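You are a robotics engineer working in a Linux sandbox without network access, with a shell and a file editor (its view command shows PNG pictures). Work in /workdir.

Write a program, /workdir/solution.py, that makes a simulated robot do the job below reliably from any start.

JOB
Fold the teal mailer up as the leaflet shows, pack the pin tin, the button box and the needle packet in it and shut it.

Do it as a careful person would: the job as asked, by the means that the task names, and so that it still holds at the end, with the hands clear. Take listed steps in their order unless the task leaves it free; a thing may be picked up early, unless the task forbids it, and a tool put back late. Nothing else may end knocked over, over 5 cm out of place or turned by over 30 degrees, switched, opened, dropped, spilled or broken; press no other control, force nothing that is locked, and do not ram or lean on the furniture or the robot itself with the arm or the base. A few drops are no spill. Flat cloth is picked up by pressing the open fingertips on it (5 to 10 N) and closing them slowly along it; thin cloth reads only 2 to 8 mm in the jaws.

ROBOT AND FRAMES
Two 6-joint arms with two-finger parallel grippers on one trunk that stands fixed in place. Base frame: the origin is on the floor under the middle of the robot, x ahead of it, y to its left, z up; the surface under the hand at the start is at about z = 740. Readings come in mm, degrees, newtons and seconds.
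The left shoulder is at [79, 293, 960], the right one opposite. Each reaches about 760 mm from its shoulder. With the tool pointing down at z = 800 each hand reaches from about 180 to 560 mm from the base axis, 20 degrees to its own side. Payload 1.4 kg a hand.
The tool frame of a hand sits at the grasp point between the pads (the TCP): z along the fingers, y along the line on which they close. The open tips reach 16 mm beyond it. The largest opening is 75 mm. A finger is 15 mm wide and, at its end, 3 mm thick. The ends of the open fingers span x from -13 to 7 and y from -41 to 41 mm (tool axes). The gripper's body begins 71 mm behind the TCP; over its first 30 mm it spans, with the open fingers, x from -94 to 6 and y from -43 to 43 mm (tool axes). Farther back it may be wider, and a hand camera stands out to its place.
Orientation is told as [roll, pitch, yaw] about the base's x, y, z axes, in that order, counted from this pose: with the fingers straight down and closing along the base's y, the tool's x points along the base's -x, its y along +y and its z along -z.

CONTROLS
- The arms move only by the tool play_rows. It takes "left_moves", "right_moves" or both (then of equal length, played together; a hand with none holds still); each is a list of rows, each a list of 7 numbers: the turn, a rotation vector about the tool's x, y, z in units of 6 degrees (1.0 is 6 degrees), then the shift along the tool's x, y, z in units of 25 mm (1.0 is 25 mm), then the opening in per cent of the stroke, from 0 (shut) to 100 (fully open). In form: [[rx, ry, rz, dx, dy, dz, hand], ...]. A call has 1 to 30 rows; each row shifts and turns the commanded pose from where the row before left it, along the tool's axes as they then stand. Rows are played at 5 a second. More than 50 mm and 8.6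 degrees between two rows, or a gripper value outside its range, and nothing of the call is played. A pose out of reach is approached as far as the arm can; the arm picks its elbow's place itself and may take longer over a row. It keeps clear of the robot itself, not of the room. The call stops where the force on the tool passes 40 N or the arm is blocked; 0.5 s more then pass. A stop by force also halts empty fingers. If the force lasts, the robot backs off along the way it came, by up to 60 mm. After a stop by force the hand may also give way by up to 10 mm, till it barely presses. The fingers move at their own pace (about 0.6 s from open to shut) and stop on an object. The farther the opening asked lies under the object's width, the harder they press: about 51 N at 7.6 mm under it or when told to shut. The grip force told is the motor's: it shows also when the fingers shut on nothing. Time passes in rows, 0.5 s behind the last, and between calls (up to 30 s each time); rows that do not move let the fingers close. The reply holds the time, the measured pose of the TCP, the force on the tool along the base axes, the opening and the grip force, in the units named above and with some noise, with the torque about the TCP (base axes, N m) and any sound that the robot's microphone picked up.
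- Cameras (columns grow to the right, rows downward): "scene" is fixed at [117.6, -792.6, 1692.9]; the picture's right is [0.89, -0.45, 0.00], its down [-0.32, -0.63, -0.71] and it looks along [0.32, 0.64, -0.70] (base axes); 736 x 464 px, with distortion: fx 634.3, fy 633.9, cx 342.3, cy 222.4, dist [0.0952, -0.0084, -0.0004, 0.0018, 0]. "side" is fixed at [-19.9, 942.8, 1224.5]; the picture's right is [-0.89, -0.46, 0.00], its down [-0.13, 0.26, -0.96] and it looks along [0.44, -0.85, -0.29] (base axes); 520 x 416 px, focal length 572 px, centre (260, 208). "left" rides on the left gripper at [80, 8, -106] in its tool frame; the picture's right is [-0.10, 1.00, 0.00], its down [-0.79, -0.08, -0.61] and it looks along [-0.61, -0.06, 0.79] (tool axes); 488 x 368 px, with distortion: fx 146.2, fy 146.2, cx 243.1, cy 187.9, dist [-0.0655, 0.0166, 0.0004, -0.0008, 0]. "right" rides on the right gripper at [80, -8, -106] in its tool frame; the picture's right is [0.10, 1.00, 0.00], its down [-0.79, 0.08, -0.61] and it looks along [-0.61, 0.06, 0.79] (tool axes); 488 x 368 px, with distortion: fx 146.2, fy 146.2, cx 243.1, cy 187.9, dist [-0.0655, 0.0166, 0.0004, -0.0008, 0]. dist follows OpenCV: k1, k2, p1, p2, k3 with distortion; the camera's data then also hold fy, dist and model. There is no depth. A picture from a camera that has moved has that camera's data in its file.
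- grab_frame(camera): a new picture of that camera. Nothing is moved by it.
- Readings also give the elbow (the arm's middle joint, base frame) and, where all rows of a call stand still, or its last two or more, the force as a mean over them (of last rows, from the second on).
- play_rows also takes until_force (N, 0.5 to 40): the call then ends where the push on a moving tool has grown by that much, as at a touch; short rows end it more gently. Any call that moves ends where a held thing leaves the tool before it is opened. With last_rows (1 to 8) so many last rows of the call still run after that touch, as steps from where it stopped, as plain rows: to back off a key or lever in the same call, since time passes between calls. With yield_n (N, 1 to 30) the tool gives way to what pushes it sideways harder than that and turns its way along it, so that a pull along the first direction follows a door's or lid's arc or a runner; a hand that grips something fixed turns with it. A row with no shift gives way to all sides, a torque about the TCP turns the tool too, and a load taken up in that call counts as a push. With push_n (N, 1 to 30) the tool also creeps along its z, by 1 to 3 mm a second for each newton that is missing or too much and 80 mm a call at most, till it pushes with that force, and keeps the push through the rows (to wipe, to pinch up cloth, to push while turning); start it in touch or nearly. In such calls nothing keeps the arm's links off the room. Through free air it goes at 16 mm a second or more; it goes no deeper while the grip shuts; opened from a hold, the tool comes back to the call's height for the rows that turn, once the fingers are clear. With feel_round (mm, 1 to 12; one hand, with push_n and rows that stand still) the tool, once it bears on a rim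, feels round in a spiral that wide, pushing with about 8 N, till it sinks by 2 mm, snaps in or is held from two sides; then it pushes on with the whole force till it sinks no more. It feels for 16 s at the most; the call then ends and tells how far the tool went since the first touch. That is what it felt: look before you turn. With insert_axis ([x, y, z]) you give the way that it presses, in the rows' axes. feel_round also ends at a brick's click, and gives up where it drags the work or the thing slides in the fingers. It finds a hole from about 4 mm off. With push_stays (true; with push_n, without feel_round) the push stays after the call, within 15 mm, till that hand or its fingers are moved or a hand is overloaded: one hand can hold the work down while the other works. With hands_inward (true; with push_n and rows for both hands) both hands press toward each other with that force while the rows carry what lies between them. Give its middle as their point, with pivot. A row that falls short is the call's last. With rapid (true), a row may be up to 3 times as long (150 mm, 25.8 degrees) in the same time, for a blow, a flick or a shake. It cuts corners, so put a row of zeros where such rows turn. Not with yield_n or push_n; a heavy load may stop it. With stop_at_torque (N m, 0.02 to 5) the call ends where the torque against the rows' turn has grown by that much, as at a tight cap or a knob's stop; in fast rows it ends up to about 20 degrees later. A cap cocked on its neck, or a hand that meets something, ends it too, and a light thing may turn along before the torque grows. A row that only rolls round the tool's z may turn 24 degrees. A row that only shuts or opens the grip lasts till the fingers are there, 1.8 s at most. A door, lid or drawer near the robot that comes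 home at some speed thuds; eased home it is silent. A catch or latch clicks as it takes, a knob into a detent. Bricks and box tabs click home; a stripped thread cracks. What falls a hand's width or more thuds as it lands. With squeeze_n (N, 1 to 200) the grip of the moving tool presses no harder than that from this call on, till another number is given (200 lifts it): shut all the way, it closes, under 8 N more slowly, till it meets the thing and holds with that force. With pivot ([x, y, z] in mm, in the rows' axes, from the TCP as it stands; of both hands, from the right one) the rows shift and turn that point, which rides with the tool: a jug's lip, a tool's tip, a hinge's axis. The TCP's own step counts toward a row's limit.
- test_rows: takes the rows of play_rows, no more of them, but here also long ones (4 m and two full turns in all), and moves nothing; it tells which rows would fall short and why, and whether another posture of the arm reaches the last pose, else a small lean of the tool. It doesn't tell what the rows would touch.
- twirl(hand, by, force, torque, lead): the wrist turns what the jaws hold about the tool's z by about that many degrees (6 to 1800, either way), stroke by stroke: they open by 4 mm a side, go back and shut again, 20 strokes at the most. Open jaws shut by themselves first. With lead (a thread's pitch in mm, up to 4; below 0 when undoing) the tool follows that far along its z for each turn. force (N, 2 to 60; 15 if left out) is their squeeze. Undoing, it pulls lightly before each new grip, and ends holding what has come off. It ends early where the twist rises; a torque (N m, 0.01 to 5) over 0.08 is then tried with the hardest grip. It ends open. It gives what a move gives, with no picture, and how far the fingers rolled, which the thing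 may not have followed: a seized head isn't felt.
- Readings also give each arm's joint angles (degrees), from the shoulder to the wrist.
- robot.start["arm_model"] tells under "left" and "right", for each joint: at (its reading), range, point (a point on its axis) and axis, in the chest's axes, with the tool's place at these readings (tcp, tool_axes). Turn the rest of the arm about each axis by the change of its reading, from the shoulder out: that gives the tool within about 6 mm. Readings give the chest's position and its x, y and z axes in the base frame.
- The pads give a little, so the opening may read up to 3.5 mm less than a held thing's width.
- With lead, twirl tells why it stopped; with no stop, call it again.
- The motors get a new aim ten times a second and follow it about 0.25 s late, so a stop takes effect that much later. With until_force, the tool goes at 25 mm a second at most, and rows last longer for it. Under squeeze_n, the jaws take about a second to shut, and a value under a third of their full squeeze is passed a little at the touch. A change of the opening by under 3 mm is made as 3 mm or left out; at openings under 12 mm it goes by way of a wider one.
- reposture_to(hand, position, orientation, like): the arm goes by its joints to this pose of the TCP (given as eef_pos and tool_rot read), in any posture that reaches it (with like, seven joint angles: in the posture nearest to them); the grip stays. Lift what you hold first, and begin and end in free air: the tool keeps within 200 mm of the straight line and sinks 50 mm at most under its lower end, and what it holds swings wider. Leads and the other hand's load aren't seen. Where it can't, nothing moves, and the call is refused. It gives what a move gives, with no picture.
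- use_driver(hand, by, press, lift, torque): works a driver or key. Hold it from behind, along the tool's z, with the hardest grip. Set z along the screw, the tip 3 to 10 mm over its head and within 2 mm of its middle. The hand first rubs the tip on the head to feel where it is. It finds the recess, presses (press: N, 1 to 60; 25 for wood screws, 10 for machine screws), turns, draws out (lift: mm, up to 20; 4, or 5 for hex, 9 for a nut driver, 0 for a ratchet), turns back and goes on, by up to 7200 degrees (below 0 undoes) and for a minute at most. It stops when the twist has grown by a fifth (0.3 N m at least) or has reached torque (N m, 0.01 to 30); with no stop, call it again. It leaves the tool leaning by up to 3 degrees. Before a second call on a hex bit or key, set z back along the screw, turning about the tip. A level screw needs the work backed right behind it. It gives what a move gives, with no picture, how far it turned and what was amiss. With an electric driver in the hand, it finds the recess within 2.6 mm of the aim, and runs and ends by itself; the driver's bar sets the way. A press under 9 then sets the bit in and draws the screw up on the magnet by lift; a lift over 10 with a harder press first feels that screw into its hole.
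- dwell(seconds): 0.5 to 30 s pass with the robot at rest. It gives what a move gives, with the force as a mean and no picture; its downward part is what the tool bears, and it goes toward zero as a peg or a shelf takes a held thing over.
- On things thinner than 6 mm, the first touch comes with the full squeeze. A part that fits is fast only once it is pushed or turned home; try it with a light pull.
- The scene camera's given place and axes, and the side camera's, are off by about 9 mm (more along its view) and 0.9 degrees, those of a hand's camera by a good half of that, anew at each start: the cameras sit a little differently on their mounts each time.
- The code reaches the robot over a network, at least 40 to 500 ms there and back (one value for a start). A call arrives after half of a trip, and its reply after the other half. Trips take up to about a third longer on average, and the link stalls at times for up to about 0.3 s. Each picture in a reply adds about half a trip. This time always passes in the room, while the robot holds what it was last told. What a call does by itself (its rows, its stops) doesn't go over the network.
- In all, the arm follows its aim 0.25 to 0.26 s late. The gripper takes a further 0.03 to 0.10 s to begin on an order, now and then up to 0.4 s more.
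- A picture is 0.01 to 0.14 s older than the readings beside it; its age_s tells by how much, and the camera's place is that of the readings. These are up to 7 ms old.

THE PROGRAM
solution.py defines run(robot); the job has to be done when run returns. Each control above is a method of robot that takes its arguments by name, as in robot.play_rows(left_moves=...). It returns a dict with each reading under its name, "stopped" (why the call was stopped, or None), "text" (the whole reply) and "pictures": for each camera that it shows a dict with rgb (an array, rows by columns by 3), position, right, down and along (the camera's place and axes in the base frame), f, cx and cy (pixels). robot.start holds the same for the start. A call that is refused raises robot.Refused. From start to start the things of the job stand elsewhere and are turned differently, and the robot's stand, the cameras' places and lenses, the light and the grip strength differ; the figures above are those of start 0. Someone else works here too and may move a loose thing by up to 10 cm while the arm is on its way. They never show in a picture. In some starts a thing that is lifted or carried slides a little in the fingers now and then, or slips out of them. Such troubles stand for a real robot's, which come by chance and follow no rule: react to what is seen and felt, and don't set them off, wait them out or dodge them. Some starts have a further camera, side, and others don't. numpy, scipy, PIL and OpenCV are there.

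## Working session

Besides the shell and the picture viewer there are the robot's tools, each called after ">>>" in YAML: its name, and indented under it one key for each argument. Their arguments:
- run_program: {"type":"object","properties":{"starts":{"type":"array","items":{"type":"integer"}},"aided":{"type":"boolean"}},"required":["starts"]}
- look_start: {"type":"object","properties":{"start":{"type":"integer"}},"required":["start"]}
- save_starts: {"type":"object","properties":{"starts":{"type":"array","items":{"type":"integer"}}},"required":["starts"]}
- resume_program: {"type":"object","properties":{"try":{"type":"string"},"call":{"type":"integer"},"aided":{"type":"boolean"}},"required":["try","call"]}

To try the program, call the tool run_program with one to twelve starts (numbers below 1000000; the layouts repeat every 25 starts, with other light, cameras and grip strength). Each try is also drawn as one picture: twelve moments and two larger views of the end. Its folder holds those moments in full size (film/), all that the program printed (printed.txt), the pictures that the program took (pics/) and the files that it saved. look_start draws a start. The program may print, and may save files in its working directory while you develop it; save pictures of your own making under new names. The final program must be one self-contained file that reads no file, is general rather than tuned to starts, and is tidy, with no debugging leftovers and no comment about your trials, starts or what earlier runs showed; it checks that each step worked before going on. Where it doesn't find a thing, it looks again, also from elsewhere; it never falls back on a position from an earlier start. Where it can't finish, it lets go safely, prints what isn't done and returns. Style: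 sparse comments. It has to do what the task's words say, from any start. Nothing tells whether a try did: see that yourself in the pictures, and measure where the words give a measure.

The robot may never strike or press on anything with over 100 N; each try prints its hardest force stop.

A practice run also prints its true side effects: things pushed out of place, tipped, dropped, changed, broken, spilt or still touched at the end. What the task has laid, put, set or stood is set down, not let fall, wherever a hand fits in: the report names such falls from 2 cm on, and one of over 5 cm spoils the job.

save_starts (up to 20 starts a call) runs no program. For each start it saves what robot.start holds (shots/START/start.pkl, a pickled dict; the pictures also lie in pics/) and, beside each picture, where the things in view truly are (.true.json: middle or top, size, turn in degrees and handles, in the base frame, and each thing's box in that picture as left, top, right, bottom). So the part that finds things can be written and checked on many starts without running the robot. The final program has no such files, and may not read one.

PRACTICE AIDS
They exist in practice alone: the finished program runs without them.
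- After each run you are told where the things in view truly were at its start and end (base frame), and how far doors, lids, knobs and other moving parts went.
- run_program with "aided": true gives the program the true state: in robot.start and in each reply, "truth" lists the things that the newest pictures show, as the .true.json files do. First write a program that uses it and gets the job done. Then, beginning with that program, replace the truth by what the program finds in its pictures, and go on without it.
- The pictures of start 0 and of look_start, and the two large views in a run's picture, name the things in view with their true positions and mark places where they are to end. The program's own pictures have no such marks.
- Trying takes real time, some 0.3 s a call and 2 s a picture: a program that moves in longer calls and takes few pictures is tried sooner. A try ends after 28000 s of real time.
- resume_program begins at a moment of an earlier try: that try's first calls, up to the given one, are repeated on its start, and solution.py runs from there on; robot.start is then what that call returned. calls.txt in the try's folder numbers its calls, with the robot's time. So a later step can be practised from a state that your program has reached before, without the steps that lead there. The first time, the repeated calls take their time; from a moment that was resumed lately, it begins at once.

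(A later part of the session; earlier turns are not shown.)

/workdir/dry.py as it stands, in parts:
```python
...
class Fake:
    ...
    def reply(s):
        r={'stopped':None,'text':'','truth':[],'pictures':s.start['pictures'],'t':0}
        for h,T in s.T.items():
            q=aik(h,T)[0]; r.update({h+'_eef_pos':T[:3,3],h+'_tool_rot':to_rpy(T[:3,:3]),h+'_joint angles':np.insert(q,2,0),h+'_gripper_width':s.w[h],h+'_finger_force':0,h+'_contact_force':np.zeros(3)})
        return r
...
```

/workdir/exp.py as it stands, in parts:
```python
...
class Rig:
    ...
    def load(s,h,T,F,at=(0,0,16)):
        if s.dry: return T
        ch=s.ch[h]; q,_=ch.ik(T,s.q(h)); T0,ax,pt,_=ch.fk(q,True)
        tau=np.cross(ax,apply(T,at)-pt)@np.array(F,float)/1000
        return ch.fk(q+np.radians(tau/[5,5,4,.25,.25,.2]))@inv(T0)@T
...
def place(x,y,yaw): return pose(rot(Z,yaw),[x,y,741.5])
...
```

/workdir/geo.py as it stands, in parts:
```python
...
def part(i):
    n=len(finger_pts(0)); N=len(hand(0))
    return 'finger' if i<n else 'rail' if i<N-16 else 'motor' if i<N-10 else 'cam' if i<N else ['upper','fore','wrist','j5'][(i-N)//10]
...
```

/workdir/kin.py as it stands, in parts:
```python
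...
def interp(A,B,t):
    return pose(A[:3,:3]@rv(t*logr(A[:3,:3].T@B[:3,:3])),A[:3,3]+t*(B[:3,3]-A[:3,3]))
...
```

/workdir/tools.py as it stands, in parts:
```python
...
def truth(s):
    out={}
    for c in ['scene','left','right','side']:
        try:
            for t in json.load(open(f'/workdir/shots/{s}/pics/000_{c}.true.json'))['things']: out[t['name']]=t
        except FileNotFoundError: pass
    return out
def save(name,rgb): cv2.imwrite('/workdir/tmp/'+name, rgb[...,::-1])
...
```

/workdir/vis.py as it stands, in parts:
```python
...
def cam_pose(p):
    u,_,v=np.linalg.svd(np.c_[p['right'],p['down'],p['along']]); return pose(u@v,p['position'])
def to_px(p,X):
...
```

View /workdir/tmp/g.png

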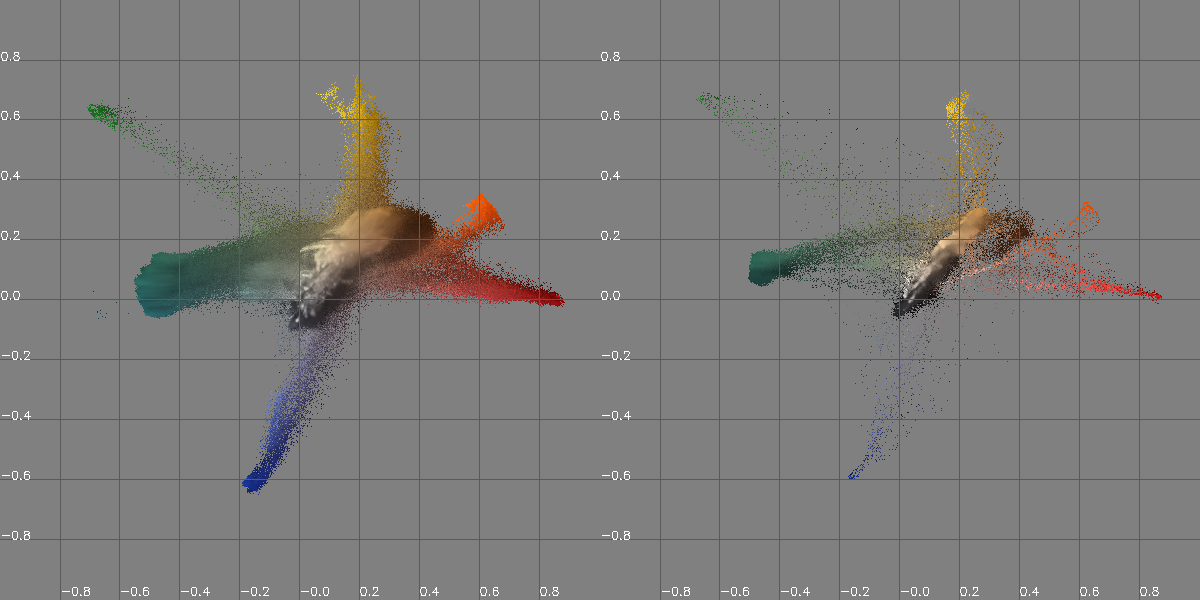

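```bash
mkdir -p /workdir/src && cd /workdir && cat > src/a_geometry.py <<'E'
"""Folds the teal mailer, packs the three items in it and shuts it.

Lengths are in mm and angles in degrees. The mailer's frame lies in the middle of its floor,
with x along the front wall and y toward the lid.
"""
import cv2
import numpy as np
from scipy.spatial import cKDTree
from scipy.spatial.distance import cdist

X, Y, Z = np.eye(3)
TABLE = 740.0
CARD = 3.0
TIP = np.array([0.0, 0.0, 16.0])


class Setback(Exception):
    """A step did not go as planned."""


# ---------------------------------------------------------------- geometry

def unit(v):
    return np.asarray(v, float) / np.linalg.norm(v)


def cos_sin(angle):
    return np.cos(np.radians(angle)), np.sin(np.radians(angle))


def wrap(angle, period=360):
    return (angle + period / 2) % period - period / 2


def pose(position=(0, 0, 0), rotvec=(0, 0, 0)):
    T = np.eye(4)
    T[:3, :3] = cv2.Rodrigues(np.radians(np.asarray(rotvec, float)))[0]
    T[:3, 3] = position
    return T


def turn(rotvec, about=(0, 0, 0)):
    T = pose(rotvec=rotvec)
    T[:3, 3] = about - T[:3, :3] @ about
    return T


def inv(T):
    return np.linalg.inv(T)


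def rotvec_of(T):
    return np.degrees(cv2.Rodrigues(np.ascontiguousarray(T[:3, :3]))[0].ravel())


def apply(T, points):
    return np.asarray(points, float) @ T[:3, :3].T + T[:3, 3]


def blend(A, B, t):
    T = A @ pose(rotvec=t * rotvec_of(inv(A) @ B))
    T[:3, 3] = A[:3, 3] + t * (B[:3, 3] - A[:3, 3])
    return T


def raised(T, height):
    return pose(Z * height) @ T


def backed(T, distance):
    return T @ pose(-Z * distance)


def lean(toward_x=0.0, toward_y=0.0):
    """Direction of fingers that point down, with the wrist leaning by these angles."""
    return -unit([np.tan(np.radians(toward_x)), np.tan(np.radians(toward_y)), 1])


def tool(point, along, camera_side, at=TIP):
    """Tool pose that puts the tool's point `at` on `point`."""
    z = unit(along)
    x = unit(camera_side - z * np.dot(camera_side, z))
    T = np.eye(4)
    T[:3, :3] = np.c_[x, np.cross(z, x), z]
    T[:3, 3] = point - T[:3, :3] @ at
    return T


def chain_end(lengths, folds):
    """End point and direction of a chain of hinged panels."""
    angles = np.cumsum(folds)
    return np.array(cos_sin(angles)) @ lengths, angles[-1]


def slopes(function, x, indices=None, step=0.05):
    """Derivatives of a vector function, one column for each index."""
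    x = np.asarray(x, float)
    here = function(x)
    shifts = np.eye(len(x))[slice(None) if indices is None else indices]
    return np.stack([(function(x + step * shift) - here) / step for shift in shifts], -1)


E
cat > src/b_arm.py <<'E'
# ---------------------------------------------------------------- arms

LIMITS = np.array([[-148, 173], [-88, 118], [24, 175], [-88, 88], [2, 178], [-118, 118]])
STIFFNESS = np.array([5, 5, 4, 0.25, 0.25, 0.2])  # N m per degree
SHOULDER = np.array([60.0, 300.0, 960.0])
UPPER_ARM, FOREARM, ELBOW_KINK = 264.0, 252.24, 13.76
FINGER_HEIGHT = [0, 6, 12, 21, 28, 34, 42, 50, 59, 66, 76]
FINGER_BACK = [-8, -11, -17, -26, -33, -40, -52, -68, -88, -92, -92]
FINGER_THICKNESS = [3, 3, 3.5, 5, 7, 9, 12, 16, 21, 23, 23]


def finger_points(width, heights=FINGER_HEIGHT, across=7):
    points = []
    for height in heights:
        back = np.interp(height, FINGER_HEIGHT, FINGER_BACK)
        outer = width / 2 + np.interp(height, FINGER_HEIGHT, FINGER_THICKNESS)
        points += [[x, y, TIP[2] - height] for x in np.linspace(back, 7, 2 + int((7 - back) / across))
                   for y in (-outer, outer)]
    return np.array(points)


GRIPPER_SPHERES = np.array(
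    [[x, y, z, 0] for x in np.linspace(-94, 6, 9) for y in np.linspace(-43, 43, 7) for z in (-71, -85)
     if abs(y) > 40 or x < -90 or x > 5]
    + [[-44, 0, z, 30] for z in range(-100, -170, -14)]
    + [[x, 0, -106, 6] for x in range(-10, 80, 12)] + [[80, 0, -108, 18]], float)


class Arm:
    """Kinematics and calibration of one arm. All poses are true ones, not readings."""

    def __init__(self, name):
        self.name = name
        self.side = 1 if name == "left" else -1
        self.mirror = np.diag([1.0, self.side, 1, 1])
        self.errors = np.zeros(12)  # joint offsets, then the camera's shift and turn on its mount
        self.other = self.reply = self.aim = self.command = self.opening = self.hold = None

    def links(self, q):
        radial = np.array([*cos_sin(-q[0]), 0])
        normal = np.array([-radial[1], radial[0], 0])
        c, s = cos_sin(np.array([q[1], q[1] + q[2] - ELBOW_KINK, q[1] + q[2] + q[3], q[4], q[5]]))
        shoulder = SHOULDER + 20 * radial
        elbow = shoulder + UPPER_ARM * (radial * s[0] + Z * c[0])
        wrist = elbow + FOREARM * (radial * s[1] + Z * c[1])
        forward, level = radial * s[2] + Z * c[2], radial * c[2] - Z * s[2]
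        z = forward * s[3] - normal * c[3]
        x = level * c[4] - np.cross(z, level) * s[4]
        hand = wrist + 74 * forward
        T = tool(hand + 44 * x, z, x, -166.3 * Z)
        joints = np.array([shoulder, elbow, wrist, hand, hand - 50 * level])
        return self.mirror @ T @ self.mirror, apply(self.mirror, joints)

    def forward(self, q):
        return self.links(q)[0]

    def solve(self, T):
        """Joint angles for a pose, and their least margin to the limits."""
        x, _, z, point = (self.mirror @ T @ self.mirror)[:3].T
        hand = point - 44 * x - 166.3 * z - SHOULDER
        azimuth = np.degrees(np.arctan2(hand[1], hand[0]))
        radial = np.array([*cos_sin(azimuth), 0])
        normal = np.array([-radial[1], radial[0], 0])
        pitch = np.degrees(np.arctan2(z @ radial, z[2]))
        c, s = cos_sin(pitch)
        out, up = hand @ radial - 74 * s - 20, hand[2] - 74 * c
        span = np.clip(np.hypot(out, up), 30, UPPER_ARM + FOREARM - 0.01)
        q2 = np.degrees(np.arctan2(out, up) - np.arccos((UPPER_ARM**2 + span**2 - FOREARM**2) / (2 * UPPER_ARM * span)))
        q3 = np.degrees(np.arccos((span**2 - UPPER_ARM**2 - FOREARM**2) / (2 * UPPER_ARM * FOREARM))) + ELBOW_KINK
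        level = radial * c - Z * s
        q = np.array([-azimuth, q2, q3, wrap(pitch - q2 - q3), 90 + np.degrees(np.arcsin(np.clip(z @ normal, -1, 1))),
                      -np.degrees(np.arctan2(x @ np.cross(z, level), x @ level))])
        return q, np.minimum(q - LIMITS[:, 0], LIMITS[:, 1] - q).min() - max(0, np.hypot(out, up) - span)

    def displaced(self, T, q, change):
        return self.forward(q + change) @ inv(self.forward(q)) @ T

    def to_command(self, T):
        return self.displaced(T, self.solve(T)[0], -self.errors[:6])

    def loaded(self, T, force, at=TIP):
        """The aim at which the soft joints exert `force` while the tool rests at T."""
        q = self.solve(T)[0]
        torques = force @ slopes(lambda a: apply(self.forward(a), at), q) * np.degrees(1e-3)
        return self.displaced(T, q, torques / STIFFNESS)

    def spheres(self, T, width):
        T_links = self.links(self.solve(T)[0])[1]
        hand = np.r_[np.pad(finger_points(width), ((0, 0), (0, 1))), GRIPPER_SPHERES]
        hand[:, :3] = apply(T, hand[:, :3])
        return np.vstack([hand] + [np.c_[np.linspace(T_links[i], T_links[i + 1], n), np.full(n, radius)]
                                   for i, n, radius in ((3, 4, 42), (2, 4, 36), (1, 10, 35), (0, 8, 38))])

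    @property
    def joints(self):
        return np.delete(self.reply[self.name + "_joint angles"], 2)

    @property
    def reading(self):
        roll, pitch, yaw = self.reply[self.name + "_tool_rot"]
        return pose(self.reply[self.name + "_eef_pos"], Z * yaw) @ turn(Y * pitch) @ turn(X * roll) @ turn(Y * 180)

    @property
    def pose(self):
        return self.displaced(self.reading, self.joints, self.errors[:6])

    @property
    def width(self):
        return self.reply[self.name + "_gripper_width"]


E
cat > src/c_shapes.py <<'E'
# ---------------------------------------------------------------- shapes

def arc(x, y, radius, start, end):
    return [(x + radius * c, y + radius * s) for c, s in zip(*cos_sin(np.linspace(start, end, 5)))]


def blank_panels():
    """For each panel of the flat blank: parent, a point on its crease, the crease's axis, outline."""
    def symmetric(half):
        return np.r_[half, np.multiply(half, (-1, 1))[::-1]]

    panels = {
        "floor": (None, None, None, symmetric([(78.3, -46.5), (78.3, 46.5)])),
        "front": ("floor", -46.5 * Y, -X, symmetric(arc(0, -101.5, 10.6, 80, 0) + [(75, -101.5), (75, -46.5)])),
        "back": ("floor", 46.5 * Y, X, symmetric([(75, 46.5), (75, 101.5)])),
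        "lid": ("back", 101.5 * Y, X, symmetric([(67, 101.5), (67, 191.3)])),
        "tuck": ("lid", 191.3 * Y, X, symmetric([(62.5, 191.3)] + arc(40.5, 218, 22, 0, 90))),
    }
    ear = np.array([(75, 50), (114, 50), (117.2, 53.5), (117.2, 83.5), (92, 98.6), (75, 99.2)])
    for side in (1, -1):
        for name, parent, outline in (
                ("front ear", "front", ear * (1, -1)),
                ("back ear", "back", ear),
                ("outer wall", "floor", [(78.3, -48), (133.4, -48), (133.4, 48), (78.3, 48)]),
                ("wall top", ("outer wall", side), [(133.4, -43.9), (140.2, -43.9), (140.2, 43.9), (133.4, 43.9)]),
                ("inner wall", ("wall top", side), [(140.2, -43.9), (193, -41), (193, 41), (140.2, 43.9)]),
                ("wing", "lid", [(67, 103.5), (80, 107), (95, 118.5), (105, 129), (113, 143), (113, 169), (67, 185)])):
            panels[name, side] = (parent, side * outline[0][0] * X, -side * Y, np.multiply(outline, (side, 1)))
    return panels


PANELS = blank_panels()
SLOT = {name: 5 + i for i, name in enumerate(PANELS) if i}


class Shape:
    """Faces on rigid parts. A state is x, y, z, yaw, two tilts and any crease angles."""

    def __init__(self, colour, faces):
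        self.colour = colour
        outlines = [np.concatenate([np.linspace(a, b, 1 + int(np.linalg.norm(b - a) / 5), endpoint=False)
                                    for a, b in zip(corners, np.roll(corners, -1, 0))]) for _, corners in faces]
        counts = [len(outline) for outline in outlines]
        self.local = np.pad(np.concatenate(outlines), ((0, 0), (0, 1)), constant_values=1)
        self.part = np.repeat([part for part, _ in faces], counts)
        self.faces = np.split(np.arange(sum(counts)), np.cumsum(counts)[:-1])
        self.next = np.concatenate([np.roll(face, -1) for face in self.faces])

    def frames(self, state):
        return [placement(state)]

    def points(self, state, chosen=slice(None)):
        return np.einsum("nij,nj->ni", np.array(self.frames(state))[self.part[chosen], :3], self.local[chosen])


class Mailer(Shape):
    def __init__(self):
        faces, filling = [], []
        for part, (*_, outline) in enumerate(PANELS.values()):
            contour = outline.astype(np.float32)
            corners = np.pad(outline[::int(np.sign(cv2.contourArea(contour, True)))], ((0, 0), (0, 1)))
            faces += [(part, corners + Z * CARD / 2), (part, corners[::-1] - Z * CARD / 2)]
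            grid = np.mgrid[-196:197:8, -104:241:8].reshape(2, -1).T.astype(float)
            filling.append(np.array([[*p, 0] for p in grid if cv2.pointPolygonTest(contour, tuple(p), False) >= 0]))
        super().__init__("teal", faces)
        self.filling = filling

    def frames(self, state):
        frames = {"floor": placement(state)}
        for name, slot in SLOT.items():
            parent, point, axis, _ = PANELS[name]
            frames[name] = frames[parent] @ turn(axis * state[slot], point)
        return list(frames.values())

    def frame(self, state, name):
        return self.frames(state)[list(PANELS).index(name)]

    def cloud(self, state):
        return np.vstack([self.points(state)] + [apply(*pair) for pair in zip(self.frames(state), self.filling)])


class Item(Shape):
    HEIGHT = 16.0

    def __init__(self, name, colour, length, width, place):
        self.name, self.length, self.width, self.place = name, length, width, place
        top = np.array([[1, 1, 1], [-1, 1, 1], [-1, -1, 1], [1, -1, 1]]) * [length, width, self.HEIGHT] / 2
        foot = top * [1, 1, -1]
        sides = [np.array([top[i - 1], foot[i - 1], foot[i], top[i]]) for i in range(4)]
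        super().__init__(colour, [(0, corners) for corners in [top] + sides])
        self.state = None


def placement(state):
    return pose(state[:3], [state[4], state[5], 0]) @ turn(Z * state[3])


def state_of(T):
    yaw = np.degrees(np.arctan2(T[1, 0] - T[0, 1], T[0, 0] + T[1, 1]))
    return np.r_[T[:3, 3], yaw, rotvec_of(T @ turn(-Z * yaw))[:2]]


def flat_state(x, y, yaw):
    return np.r_[x, y, TABLE + CARD / 2, yaw, np.zeros(2 + len(SLOT))]


MAILER = Mailer()


E
cat > src/d_vision.py <<'E'
# ---------------------------------------------------------------- vision

def chroma(rgb):
    scale = rgb.max(-1) + 10
    return (rgb[..., 0] - rgb[..., 1]) / scale, (rgb[..., 1] - rgb[..., 2]) / scale


def sample(image, pixels):
    pixels = pixels.astype(np.float32)
    return cv2.remap(image, pixels[..., 0], pixels[..., 1], cv2.INTER_LINEAR)


class View:
    """A hand camera's picture. Its evidence is 1 on a colour, -1 on bare wood and 0 elsewhere."""

    def __init__(self, arm, picture):
        self.arm, self.lens, self.joints = arm, picture, arm.joints
        self.rgb = picture["rgb"].astype(np.float32)
        self.given = tool(picture["position"], picture["along"], np.array(picture["right"]), np.zeros(3))
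        self.camera = self.camera_with(arm.errors)
        red, yellow = chroma(cv2.GaussianBlur(self.rgb, (0, 0), 0.7))
        masks = {"teal": (red < -0.13) & (abs(yellow - 0.07) < 0.19), "red": (red > 0.42) & (yellow < 0.15),
                 "yellow": (yellow > 0.38) & (abs(red - 0.19) < 0.17), "blue": yellow < -0.17}
        wood = (red > 0.04) & (yellow > 0.11) & (yellow < 0.35)
        self.evidence = {colour: mask.astype(np.float32) - (wood if colour == "teal" else wood | masks["teal"])
                         for colour, mask in masks.items()}

    def camera_with(self, errors):
        return self.arm.displaced(self.given, self.joints, errors[:6]) @ pose(errors[6:9], errors[9:])

    def project(self, points):
        local = apply(inv(self.camera), points)
        x, y = np.moveaxis(local[..., :2] / np.maximum(local[..., 2:], 5), -1, 0)
        k1, k2, p1, p2, k3 = self.lens.get("dist", np.zeros(5))
        r = np.minimum(x * x + y * y, 9)
        gain = 1 + r * (k1 + r * (k2 + r * k3))
        x, y = x * gain + 2 * p1 * x * y + p2 * (r + 2 * x * x), y * gain + p1 * (r + 2 * y * y) + 2 * p2 * x * y
        focal = self.lens["f"], self.lens.get("fy", self.lens["f"])
        return np.clip(np.stack([x, y], -1) * focal + (self.lens["cx"], self.lens["cy"]), -3000, 3000)

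    def render(self, shape, state):
        """Mask of the shape, its outline pixels and the indices of those that face the camera."""
        pixels = self.project(shape.points(state))
        mask = np.zeros(self.rgb.shape[:2], np.uint8)
        facing = [face for face in shape.faces if cv2.contourArea(pixels[face].astype(np.float32), True) < 0]
        for face in facing:
            cv2.fillPoly(mask, [np.round(pixels[face] * 16).astype(np.int32)], 1, shift=4)
        return mask, pixels, np.concatenate(facing + [np.zeros(0, int)])

    def edges(self, shape, state, reach):
        """Silhouette points, their outward normals and how far out the picture's edge lies (nan if unseen)."""
        mask, pixels, chosen = self.render(shape, state)
        along = pixels[shape.next[chosen]] - pixels[chosen]
        length = np.linalg.norm(along, axis=1, keepdims=True) + 1e-9
        middle, normals = pixels[chosen] + along / 2, along[:, ::-1] * (-1, 1) / length
        framed = (middle > 4).all(1) & (middle < np.array(mask.shape[::-1]) - 5).all(1)
        keep = framed & (length[:, 0] > 0.8)
        if keep.any():
            keep &= sample(mask, middle[:, None] + normals[:, None] * [[2], [4]]).sum(1) == 0
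        chosen, middle, normals = chosen[keep], middle[keep], normals[keep]
        if not len(chosen):
            return chosen, normals, np.zeros(0)
        offsets, half = np.arange(-reach - 2.5, reach + 2.6, 0.5), 5
        lines = middle[:, None] + normals[:, None] * offsets[:, None]
        evidence, rgb = sample(self.evidence[shape.colour], lines), sample(self.rgb, lines)
        windows = np.lib.stride_tricks.sliding_window_view(rgb, 2 * half + 1, axis=1)
        contrast = windows[..., 0] - windows[..., -1]
        cover = np.einsum("nkcw,nkc->nkw", windows - windows[..., -1:], contrast) / ((contrast**2).sum(-1) + 1)[..., None]
        shift = (np.clip(cover, 0, 1).sum(-1) - half - 0.5) / 2
        crossing = (evidence[:, :-2 * half] > 0.6) & (evidence[:, 2 * half:] < -0.6) & (abs(shift) < 0.6)
        gaps = np.where(crossing, offsets[half:-half] + shift, np.inf)
        gaps = gaps[np.arange(len(gaps)), abs(gaps).argmin(1)]
        hidden = (abs(evidence[:, [len(offsets) // 2 - half, len(offsets) // 2 + half]]) < 0.3).any(1)
        return chosen, normals, np.where(np.isinf(gaps) & hidden, np.nan, gaps)


def overlap(shape, state, views):
    return sum(cv2.sumElems(cv2.bitwise_and(view.evidence[shape.colour], view.evidence[shape.colour],
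                                            mask=view.render(shape, state)[0]))[0] for view in views)


def climb(shape, state, steps, views, scales=(1, 0.5, 0.25)):
    """Coarse search for the state that covers most of the shape's colour."""
    best = overlap(shape, state, views)
    moves = np.eye(len(state))[list(steps)] * np.array(list(steps.values()))[:, None]
    for scale in scales:
        for _ in range(8):
            before = best
            for move in np.r_[moves, -moves] * scale:
                score = overlap(shape, state + move, views)
                if score > best:
                    best, state = score, state + move
            if best == before:
                break
    return best, state


class Fit:
    """Least-squares match of a shape's silhouette to the pictures' edges, under a prior."""

    def __init__(self, shape, state, spread, views, prior=None, reaches=(9, 6, 4, 3, 2, 2)):
        prior = state if prior is None else prior
        free = np.flatnonzero(spread)
        stiffness = np.diag(spread[free] ** -2.0)
        self.state = state.copy()
        for reach in reaches:
            rows, gaps = [], []
            for view in views:
                chosen, normals, seen = view.edges(shape, self.state, reach)
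                ends = np.r_[chosen, shape.next[chosen]]
                motion = slopes(lambda s: view.project(shape.points(s, ends)), self.state, free)
                rows.append(np.einsum("enik,ni->nk", motion.reshape(2, -1, 2, len(free)), normals) / 2)
                gaps.append(seen)
            rows, gaps = np.concatenate(rows), np.concatenate(gaps)
            found = np.isfinite(gaps)
            rows, misses, noise = rows[found], np.zeros(found.sum()), max(0.5, reach / 4)
            for _ in range(5):
                weighted = rows.T / (noise**2 + misses**2) / 3
                self.information = weighted @ rows + stiffness
                change = np.linalg.solve(self.information,
                                         weighted @ gaps[found] + stiffness @ (prior - self.state)[free])
                misses = gaps[found] - rows @ change
            self.state[free] += change
        self.matched = int((abs(misses) < 1.5).sum())
        self.quality = self.matched / max(1, (~np.isnan(gaps)).sum())
        self.doubt = np.zeros(len(state))
        self.doubt[free] = np.sqrt(np.diag(np.linalg.inv(self.information)))


GRID = np.stack(np.meshgrid(np.arange(60, 960, 4.0), np.arange(-760, 520, 4.0), [TABLE], indexing="ij"), -1)[:, :, 0]


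def blobs(view, colour, height):
    """Middle and area of each patch of a colour, as if it lay at this height over the table."""
    seen = sample(view.evidence[colour], view.project(GRID + Z * height)) > 0.5
    count, labels = cv2.connectedComponents(cv2.morphologyEx(seen.astype(np.uint8), cv2.MORPH_CLOSE, np.ones((3, 3))))
    return sorted(((16.0 * (labels == i).sum(), *GRID[labels == i].mean(0)[:2]) for i in range(1, count)), reverse=True)


def find_blank(view):
    """Rough state of the flat blank from one picture, or None."""
    patches = blobs(view, "teal", 0)
    if not patches or patches[0][0] < 30000:
        return None
    starts = [flat_state(*(patches[0][1:] - apply(turn(Z * yaw), 45 * Y)[:2]), yaw) for yaw in range(0, 360, 20)]
    tries = sorted((climb(MAILER, s, {0: 24, 1: 24, 3: 10}, [view], [1]) for s in starts), key=lambda t: -t[0])
    return max((climb(MAILER, s, {0: 12, 1: 12, 3: 5}, [view]) for _, s in tries[:5]), key=lambda t: t[0])[1]


def calibrate(arms, sightings):
    """Joint offsets and camera mounts from sightings (view, fit, rest) of the flat blank.

    Sightings with the same `rest` saw the blank in the same place. Returns its last place.
    """
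    x = np.r_[arms[0].errors, arms[1].errors, np.zeros(3 + 3 * sightings[-1][2])]
    for _, fit, rest in sightings:
        x[24 + 3 * rest:][:3] = fit.state[[0, 1, 3]]
    spread = np.r_[2 * ([2] * 6 + [5, 5, 8] + [0.45] * 3), np.full(len(x) - 24, 1e4)]
    for attempt in range(5):
        information, pull = np.diag(spread**-2.0), -x / spread**2
        for view, fit, rest in sightings:
            def miss(v):
                state = state_of(fit.camera @ inv(view.camera_with(v)) @ placement(flat_state(*v[12:])))
                return wrap(state - fit.state[:6])

            slots = np.r_[12 * arms.index(view.arm) + np.arange(12), 24 + 3 * rest + np.arange(3)]
            error, rows = miss(x[slots]), slopes(miss, x[slots])
            weight = np.linalg.inv(np.linalg.inv(fit.information) + 0.15**2 * rows[:, :6] @ rows[:, :6].T)
            if attempt > 1:
                weight /= 1 + (error @ weight @ error / 30) ** 2
            information[np.ix_(slots, slots)] += rows.T @ weight @ rows
            pull[slots] -= rows.T @ weight @ error
        x += np.linalg.solve(information, pull)
    arms[0].errors, arms[1].errors = x[:12], x[12:24]
    for view, *_ in sightings:
        view.camera = view.camera_with(view.arm.errors)
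    return flat_state(*x[-3:])


E
cat > build.sh <<'E'
#!/bin/bash
cat /workdir/src/[a-z]_*.py > /workdir/main.py
E
chmod +x build.sh; ./build.sh
cat > tmp/t1.py <<'E'
import sys; sys.path.insert(0,'/workdir')
from main import *
import pickle,time,tools,geo
np.set_printoptions(precision=1,suppress=True,linewidth=200)
a=Arm('right'); q=np.array([20,50,80,40,60,-70.]); print(a.solve(a.forward(q)),geo.aik('right',a.forward(q))[0])
for s in (4,7,16):
    st,o=pickle.load(open(f'/workdir/runs/005_start{s}/cal.pkl','rb')); m=tools.truth(s)['teal mailer']
    arms=[Arm('left'),Arm('right')]; S=[]; state=None; t0=time.time()
    for h,r,p,T in o[::3]:
        a=arms[h=='right']; a.reply=r; v=View(a,p)
        if state is None: state=find_blank(v); print(state[:4],time.time()-t0)
        _,c=climb(MAILER,state,{0:16,1:16,3:4},[v])
        f=Fit(MAILER,c,np.r_[30,30,20,10,4,4,np.zeros(16)],[v],reaches=(14,9,6,4,3,2,2)); f.camera=v.camera; S.append((v,f,0))
        state=calibrate(arms,S)
        if s==4: print(h,f.state[:6],f.matched,round(f.quality,2),f.doubt[:6])
    print(s,state[:4],m['centre'],m['yaw'],time.time()-t0,'\n',arms[0].errors,'\n',arms[1].errors)
E
python3 tmp/t1.py
```

```text
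(array([ 20.,  50.,  80.,  40.,  60., -70.]), np.float64(48.0)) [ 20.  50.  80.  40.  60. -70.]
[419.8 -11.2 741.5 267.5] 1.9962363243103027Traceback (most recent call last):
  File "/workdir/tmp/t1.py", line 14, in <module>
    state=calibrate(arms,S)
  File "/workdir/main.py", line 489, in calibrate
    error, rows = miss(x[slots]), slopes(miss, x[slots])
                  ~~~~^^^^^^^^^^
  File "/workdir/main.py", line 485, in miss
    state = state_of(fit.camera @ inv(view.camera_with(v)) @ placement(flat_state(*v[12:])))
                                      ~~~~~~~~~~~~~~~~^^^
  File "/workdir/main.py", line 351, in camera_with
    return self.arm.displaced(self.given, self.joints, errors[:6]) @ pose(errors[6:9], errors[9:])
                                                                     ~~~~^^^^^^^^^^^^^^^^^^^^^^^^^
  File "/workdir/main.py", line 37, in pose
    T[:3, :3] = cv2.Rodrigues(np.radians(np.asarray(rotvec, float)))[0]
                ~~~~~~~~~~~~~^^^^^^^^^^^^^^^^^^^^^^^^^^^^^^^^^^^^^^^
cv2.error: OpenCV(4.12.0) /io/opencv/modules/calib3d/src/calibration_base.cpp:131: error: (-2:Unspecified error) in function 'void cv::Rodrigues(cv::InputArray, cv::OutputArray, cv::OutputArray)'
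> Input matrix must be 1x3 or 3x1 for a rotation vector, or 3x3 for a rotation matrix:
>     '((srcSz == Size(3, 1) || srcSz == Size(1, 3)) && srccn == 1) || (srcSz == Size(1, 1) && srccn == 3) || (srcSz == Size(3, 3) && srccn == 1)'
> where
>     'srcSz' is [1 x 6]
```

```bash
cd /workdir && sed -i 's/pose(errors\[6:9\], errors\[9:\])/pose(errors[6:9], errors[9:12])/; s/        self.state = state.copy()$/        self.state, self.camera = state.copy(), views[0].camera/' src/d_vision.py && ./build.sh && python3 tmp/t1.py; wc -l src/*
```

```text
(array([ 20.,  50.,  80.,  40.,  60., -70.]), np.float64(48.0)) [ 20.  50.  80.  40.  60. -70.]
[419.8 -11.2 741.5 267.5] 1.6899256706237793
right [418.7 -14.2 742.3 269.4   1.8  -0.9] 251 0.94 [0.3 0.3 0.3 0.1 0.1 0.1]
right [411.8 -26.4 740.9 270.1   0.2  -0.3] 202 0.99 [0.1 0.3 0.2 0.1 0.1 0.1]
right [408.7 -29.3 741.8 269.   -0.2   0.1] 209 0.97 [0.2 0.4 0.3 0.1 0.1 0.1]
right [401.3 -24.6 737.7 268.9  -0.    0.3] 235 1.0 [0.1 0.2 0.3 0.1 0.1 0.1]
right [404.5 -28.1 741.3 268.8   0.3  -0.1] 208 0.99 [0.1 0.2 0.3 0.1 0.1 0.2]
right [402.2 -31.7 741.5 268.8  -0.1   0.4] 222 1.0 [0.2 0.4 0.2 0.1 0.2 0.1]
left [418.7 -43.4 741.6 268.6  -1.8  -1.3] 197 0.91 [0.2 0.2 0.2 0.1 0.1 0.1]
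left [402.  -32.9 740.1 268.    0.6  -0.8] 223 0.96 [0.2 0.1 0.2 0.1 0.1 0.1]
left [402.  -28.8 742.4 268.7  -0.   -0.2] 185 0.89 [0.1 0.1 0.2 0.1 0.1 0.1]
left [403.4 -30.6 742.  268.4  -0.3   0.2] 206 1.0 [0.2 0.3 0.3 0.1 0.1 0.1]
left [402.4 -31.  742.1 268.6  -0.   -0.1] 177 0.94 [0.2 0.3 0.2 0.1 0.1 0.1]
left [404.7 -30.6 743.3 268.5   0.1  -0.2] 214 0.96 [0.2 0.2 0.1 0.1 0.1 0.1]
4 [403.7 -30.3 741.5 268.5] [412.0, -29.0, 741.0] -91.0 6.165151596069336 
 [ -0.3   0.3  -0.1   2.6   0.1  -0.8   0.8   4.  -10.   -0.8  -0.1  -0. ] 
 [-0.1 -0.5  1.2  1.2  0.7  0.6 -1.1 -0.7 -8.6  0.1 -0.3 -0.1]
[ 466.5 -116.7  741.5  267.5] 1.3744556903839111
7 [ 439.8 -123.3  741.5  268.6] [447.0, -123.0, 741.0] -91.0 5.391913652420044 
 [-0.2  1.4 -0.2  2.2  0.5  0.7 -4.3 -2.5 -5.6  0.1  0.2  0.2] 
 [ -0.3  -0.2   0.6   1.3   0.4   0.2  -0.8  -5.6 -10.9   0.3  -0.2  -0.1]
[391.2 -83.9 741.5 268.8] 1.3679206371307373
16 [382.2 -85.2 741.5 263.8] [381.0, -85.0, 741.0] -96.0 5.752267599105835 
 [ 0.2  0.3  0.1 -0.8  0.9  0.2  5.6 -3.1  1.6 -0.3  0.3  0.1] 
 [-1.4 -0.4  1.6 -1.2 -1.6  4.3  3.   0.1  3.6  0.1 -0.2  0. ]
  102 src/a_geometry.py
  111 src/b_arm.py
  109 src/c_shapes.py
  179 src/d_vision.py
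  501 total
```

```bash
cd /workdir && cat > tmp/t2.py <<'E'
import sys; sys.path.insert(0,'/workdir')
from main import *
import pickle,tools,copy
mount=pickle.load(open('/workdir/tmp/mount.pkl','rb')); ims=[]
for (s,h),Mn in list(mount.items())[:4]:
    st,o=pickle.load(open(f'/workdir/runs/005_start{s}/cal.pkl','rb')); row=[]
    for g in (0,1):
        es=[e for e in o if e[0]==h and (e[1][h+'_gripper_width']>30)==g]
        im=np.percentile([e[2]['rgb'] for e in es],80,axis=0).astype(np.uint8)
        a=Arm(h); a.reply=es[0][1]; v=View(a,es[0][2]); v.camera=Mn; w=a.width; print(w,end=' ')
        c=v.project(np.array([[7,0,16.]]))[0].round().astype(int); x0=c[0]-(75 if g else 45); y0=c[1]-10; W=150 if g else 90
        big=cv2.resize(np.clip(im[y0:y0+55,x0:x0+W]*1.4,0,255).astype(np.uint8),None,fx=6,fy=6,interpolation=cv2.INTER_CUBIC)
        H=np.array(FINGER_HEIGHT[:8])
        for sd in(-1,1):
            for P,col in ((np.c_[H*0+7,sd*(w/2+np.array(FINGER_THICKNESS[:8])),16-H],(255,0,0)),(np.c_[FINGER_BACK[:8],H*0+sd*w/2,16-H],(0,255,0)),(np.c_[H*0+7,H*0+sd*w/2,16-H],(0,200,255))):
                for p in (v.project(P)-[x0,y0]+.5)*6-.5: cv2.circle(big,tuple(p.round().astype(int)),2,col,-1)
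        row.append(big)
    ims.append(np.hstack(row))
tools.save('g.png',np.vstack(ims[:3]))
E
python3 tmp/t2.py
```

```text
0.0 75.1 0.0 75.1 0.0 75.1 0.0 75.1 
```

View /workdir/tmp/g.png

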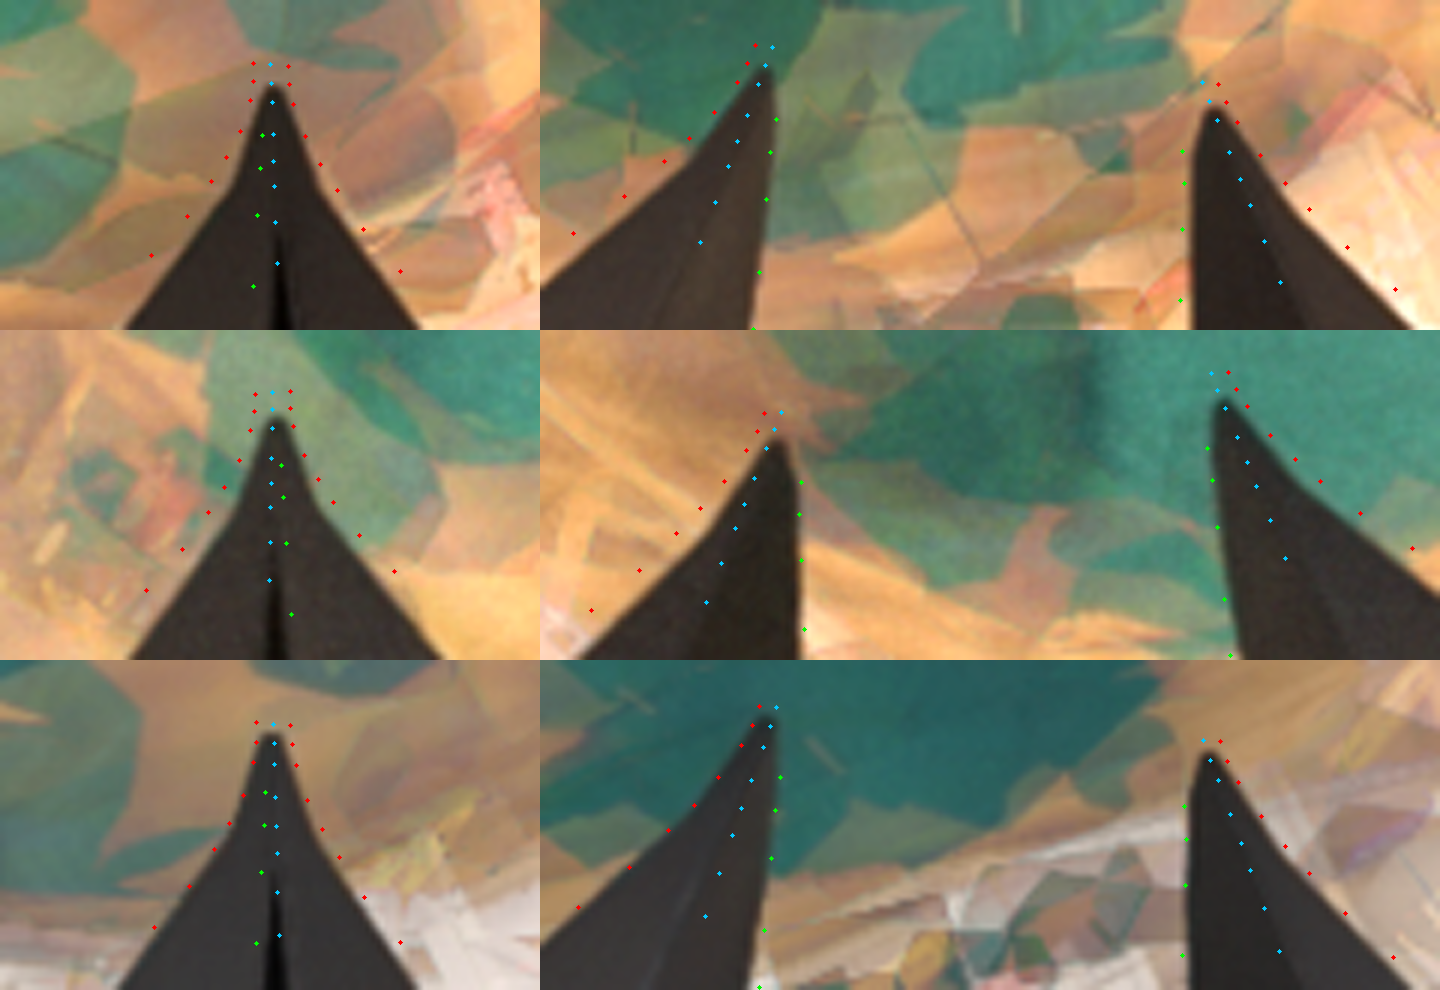

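```bash
cd /workdir && python3 - <<'E'
import re
s=open('src/d_vision.py').read()
old=s[s.index("        red, yellow = chroma("):s.index("    def camera_with")]
new='''        smooth = cv2.GaussianBlur(self.rgb, (0, 0), 0.7)
        red, yellow = chroma(smooth)
        teal = (red < -0.13) & (abs(yellow - 0.07) < 0.19)
        wood = (red > 0.04) & (yellow > 0.11) & (yellow < 0.35)
        dark = (smooth[..., 0] < 0.42 * np.median(smooth[wood | (red == red.max())][:, 0])) & (red > -0.06) & (yellow > -0.1)
        wood &= ~dark
        masks = {"teal": teal, "dark": dark, "red": (red > 0.42) & (yellow < 0.15), "blue": yellow < -0.17,
                 "yellow": (yellow > 0.38) & (abs(red - 0.19) < 0.17)}
        self.evidence = {colour: np.float32(mask) - (~mask & (wood | teal)) for colour, mask in masks.items()}

'''
open('src/d_vision.py','w').write(s.replace(old,new))
E
./build.sh; cat > tmp/t3.py <<'E'
import sys; sys.path.insert(0,'/workdir')
from main import *
import pickle,tools,copy
np.set_printoptions(precision=2,suppress=True,linewidth=200)
mount=pickle.load(open('/workdir/tmp/mount.pkl','rb'))
def fingers(w,p):
    x0,t0,hk,t1,t2,b0,hb,b1,b2=p; faces=[]
    for s in(1,-1):
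        front=np.array([[x0,s*(w/2+t),16-h] for t,h in((0,0),(t0,0),(t1,hk),(t2,56),(0,56))])
        inner=np.array([[x,s*w/2,16-h] for x,h in((x0,0),(x0,56),(b2,56),(b1,hb),(b0,0))])
        faces+=[(0,front[::-s]),(0,inner[::-s])]
    return Shape('dark',faces)
def meas(v,S,st):
    ch,n,g=v.edges(S,st,3); ok=np.isfinite(g)&(S.local[ch,2]>-39)
    pm=(v.project(S.points(st,ch))+v.project(S.points(st,S.next[ch])))/2
    return (pm+n*np.where(ok,g,0)[:,None])[ok]
p=np.array([4.5,1.7,26,5.5,19,-9,25,-31,-80.]); cams=[]
for (s,h),Mn in mount.items():
    st,o=pickle.load(open(f'/workdir/runs/005_start{s}/cal.pkl','rb')); L=[]
    for e in o:
        if e[0]==h:
            a=Arm(h); a.reply=e[1]; v=View(a,e[2]); v.camera=Mn; L.append((v,round(a.width)))
    cams.append([L,np.zeros(6),(s,h)])
from scipy.optimize import least_squares
def dist(P,poly):
    a=poly[:-1]; b=poly[1:]-a; v=P[:,None]-a; t=np.clip((v*b).sum(-1)/(b*b).sum(-1),0,1); e=v-t[...,None]*b; d=np.linalg.norm(e,axis=-1); k=d.argmin(1); i=np.arange(len(P))
    return d[i,k]*np.sign(np.cross(b[k],e[i,k]))
def outline(w,p,s):
    x0,t0,hk,t1,t2,b0,hb,b1,b2=p
    o=[[x0,s*(w/2+t),16-h] for t,h in((t2,56),(t1,hk),(t0,0),(0,0))]
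    if w>30: o+=[[x,s*w/2,16-h] for x,h in((b0,0),(b1,hb),(b2,56))]
    o=np.array(o); return np.concatenate([np.linspace(a,b,3,endpoint=False) for a,b in zip(o,o[1:])]+[o[-1:]])
for it in range(3):
    D=[]
    for L,st,k in cams:
        D.append({w:np.concatenate([meas(v,fingers(w,p),st) for v,ww in L if ww==w]) for w in(0,75)})
    def res(x):
        out=[(x[:9]-p)/[20,5,10,10,10,10,5,20,20]]
        for i,(L,_,k) in enumerate(cams):
            st=x[9+6*i:][:6]; out.append(st/[1.3,1.3,1.3,.2,.2,.2]); v=L[0][0]
            for w in(0,75):
                d=np.array([dist(D[i][w],v.project(apply(placement(st),outline(w,x[:9],s)))) for s in(1,-1)]); out.append(d[abs(d).argmin(0),np.arange(d.shape[1])])
        return np.concatenate(out)
    r=least_squares(res,np.r_[p,np.concatenate([c[1] for c in cams])],loss='soft_l1',f_scale=.5,diff_step=None,x_scale=1,max_nfev=12,jac=lambda x:slopes(res,x,step=.02)); p=r.x[:9]
    for i,c in enumerate(cams): c[1]=r.x[9+6*i:][:6]
    print(p,np.median(abs(r.fun)),len(r.fun))
for c in cams: print(c[2],c[1],apply(placement(c[1]),TIP)-TIP)
E=[]
for s in range(25):
    st=tools.load(s)
    for h in('left','right'):
        a=Arm(h); a.reply=st; v=View(a,st['pictures'][h]); v.camera=pose([80,8*a.side,-106])@pose(rotvec=rotvec_of(inv(a.reading)@v.given)); S=fingers(a.width,p)
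        _,c=climb(S,np.zeros(6),{0:6,1:6,2:6},[v]); f=Fit(S,c,np.array([6,6,6,.4,.4,.4]),[v],np.zeros(6),reaches=(6,4,3,2,2))
        E.append([*(apply(placement(f.state),TIP)-TIP),f.matched,f.quality,*f.doubt[:3]])
E=np.array(E); g=E[:,3]>15; print(g.sum(),E[g].mean(0),E[g].std(0))
E
python3 tmp/t3.py 2>&1 | grep -v Deprec | tail -14
```

```text
  return d[i,k]*np.sign(np.cross(b[k],e[i,k]))
[  6.41   1.19  28.38   6.34  17.79  -8.52  41.43 -37.47 -49.95] 0.15725770048146975 2975
[  6.37   1.41  27.68   6.34  18.07  -8.94  40.32 -36.95 -47.05] 0.11750939017514062 2971
[  6.34   1.48  27.53   6.34  18.1   -8.91  38.45 -35.81 -46.82] 0.10305575355849872 3169
(4, 'right') [-0.06  0.43 -5.29  0.06 -0.22 -0.04] [-0.07  0.49 -5.29]
(4, 'left') [-1.06  0.47 -5.17  0.03  0.28 -0.25] [-1.13  0.39 -5.17]
(7, 'right') [ 1.   -0.48 -2.62  0.07 -0.24 -0.05] [ 0.99 -0.42 -2.62]
(7, 'left') [-0.97  1.35 -2.87 -0.02  0.18 -0.01] [-0.97  1.3  -2.87]
(16, 'right') [ 0.27  0.35 -3.66  0.31 -0.11 -0.37] [ 0.17  0.38 -3.67]
(16, 'left') [ 0.46 -0.36 -2.17  0.42  0.09 -0.35] [ 0.36 -0.38 -2.17]
47 [ 2.01  0.2  -2.71 47.23  0.56  0.4   0.28  0.91] [5.03 2.75 6.97 9.75 0.09 0.37 0.21 0.64]
```

```bash
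cd /workdir && sed -i 's/16-h\]/12.4-h]/g; s/(t2,56),(0,56)/(t2,48),(0,48)/; s/(x0,56),(b2,56)/(x0,48),(b2,48)/; s/(t2,56),(t1,hk)/(t2,48),(t1,hk)/; s/(b2,56)/(b2,48)/g; s/>-39)/>-34)/; s/^p=np.array(.*); cams/p=np.array([6.3,1.5,27.5,6.3,15,-9,24,-26,-44.]); cams/' tmp/t3.py && python3 tmp/t3.py 2>&1 | grep -v Deprec | tail -8
```

```text
[  6.31   1.53  27.23   6.35  14.91  -7.14  11.86 -18.4  -41.61] 0.10287030127350527 2813
(4, 'right') [-0.08  0.44 -1.81  0.06 -0.17 -0.02] [-0.09  0.49 -1.81]
(4, 'left') [-1.07  0.47 -1.75  0.02  0.17 -0.12] [-1.1   0.42 -1.75]
(7, 'right') [ 1.04 -0.46  0.61  0.03 -0.27 -0.02] [ 1.03 -0.39  0.61]
(7, 'left') [-1.01  1.33  0.47  0.02  0.23 -0.04] [-1.02  1.27  0.47]
(16, 'right') [ 0.28  0.33 -0.21  0.25 -0.11 -0.22] [ 0.22  0.36 -0.21]
(16, 'left') [ 0.47 -0.39  1.1   0.43  0.11 -0.33] [ 0.38 -0.42  1.1 ]
42 [ 1.95  0.24 -0.02 41.45  0.58  0.42  0.27  0.95] [4.71 2.8  9.19 8.08 0.08 0.37 0.12 0.64]
```

```bash
cd /workdir && cat > tmp/t4.py <<'E'
import sys; sys.path.insert(0,'/workdir')
from main import *
import pickle
np.set_printoptions(precision=2,suppress=True,linewidth=200)
for s in(4,16):
  st,o=pickle.load(open(f'/workdir/runs/005_start{s}/cal.pkl','rb'))
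  for h in('left','right'):
    a=Arm(h); A=[];b=[];A2=[];b2=[]
    for e in o:
        if e[0]!=h: continue
        a.reply=e[1]; T=a.reading; A.append(np.c_[T[:3,:3],np.eye(3)]); b.append(e[2]['position']-T[:3,3])
        F=a.forward(a.joints); b2.append(e[2]['position']-F[:3,3])
    A=np.vstack(A)
    for b_ in(b,b2):
        b_=np.concatenate(b_); x=np.linalg.lstsq(A,b_,rcond=None)[0]; x0=np.linalg.lstsq(A[:,:3],b_,rcond=None)[0]; print(s,h,x,np.std(A@x-b_).round(2),np.std(A[:,:3]@x0-b_).round(2))
E
python3 tmp/t4.py
```

```text
4 left [  79.54    7.81 -106.6     0.14   -1.58    0.37] 0.18 0.62
4 left [  79.48    7.8  -106.26    0.1    -1.48    0.76] 0.3 0.67
4 right [  79.4    -7.73 -106.38   -0.03    0.04   -0.29] 0.15 0.16
4 right [  79.52   -7.78 -106.49   -0.01    0.14   -0.43] 0.24 0.26
16 left [  79.55    7.75 -106.44   -1.27   -0.24    0.47] 0.15 0.52
16 left [  79.43    7.78 -106.26   -1.48   -0.21    0.58] 0.3 0.66
16 right [  79.48   -7.83 -106.22    0.08   -0.06   -0.04] 0.16 0.16
16 right [  79.43   -7.85 -106.34    0.04   -0.1    -0.15] 0.2 0.21
```

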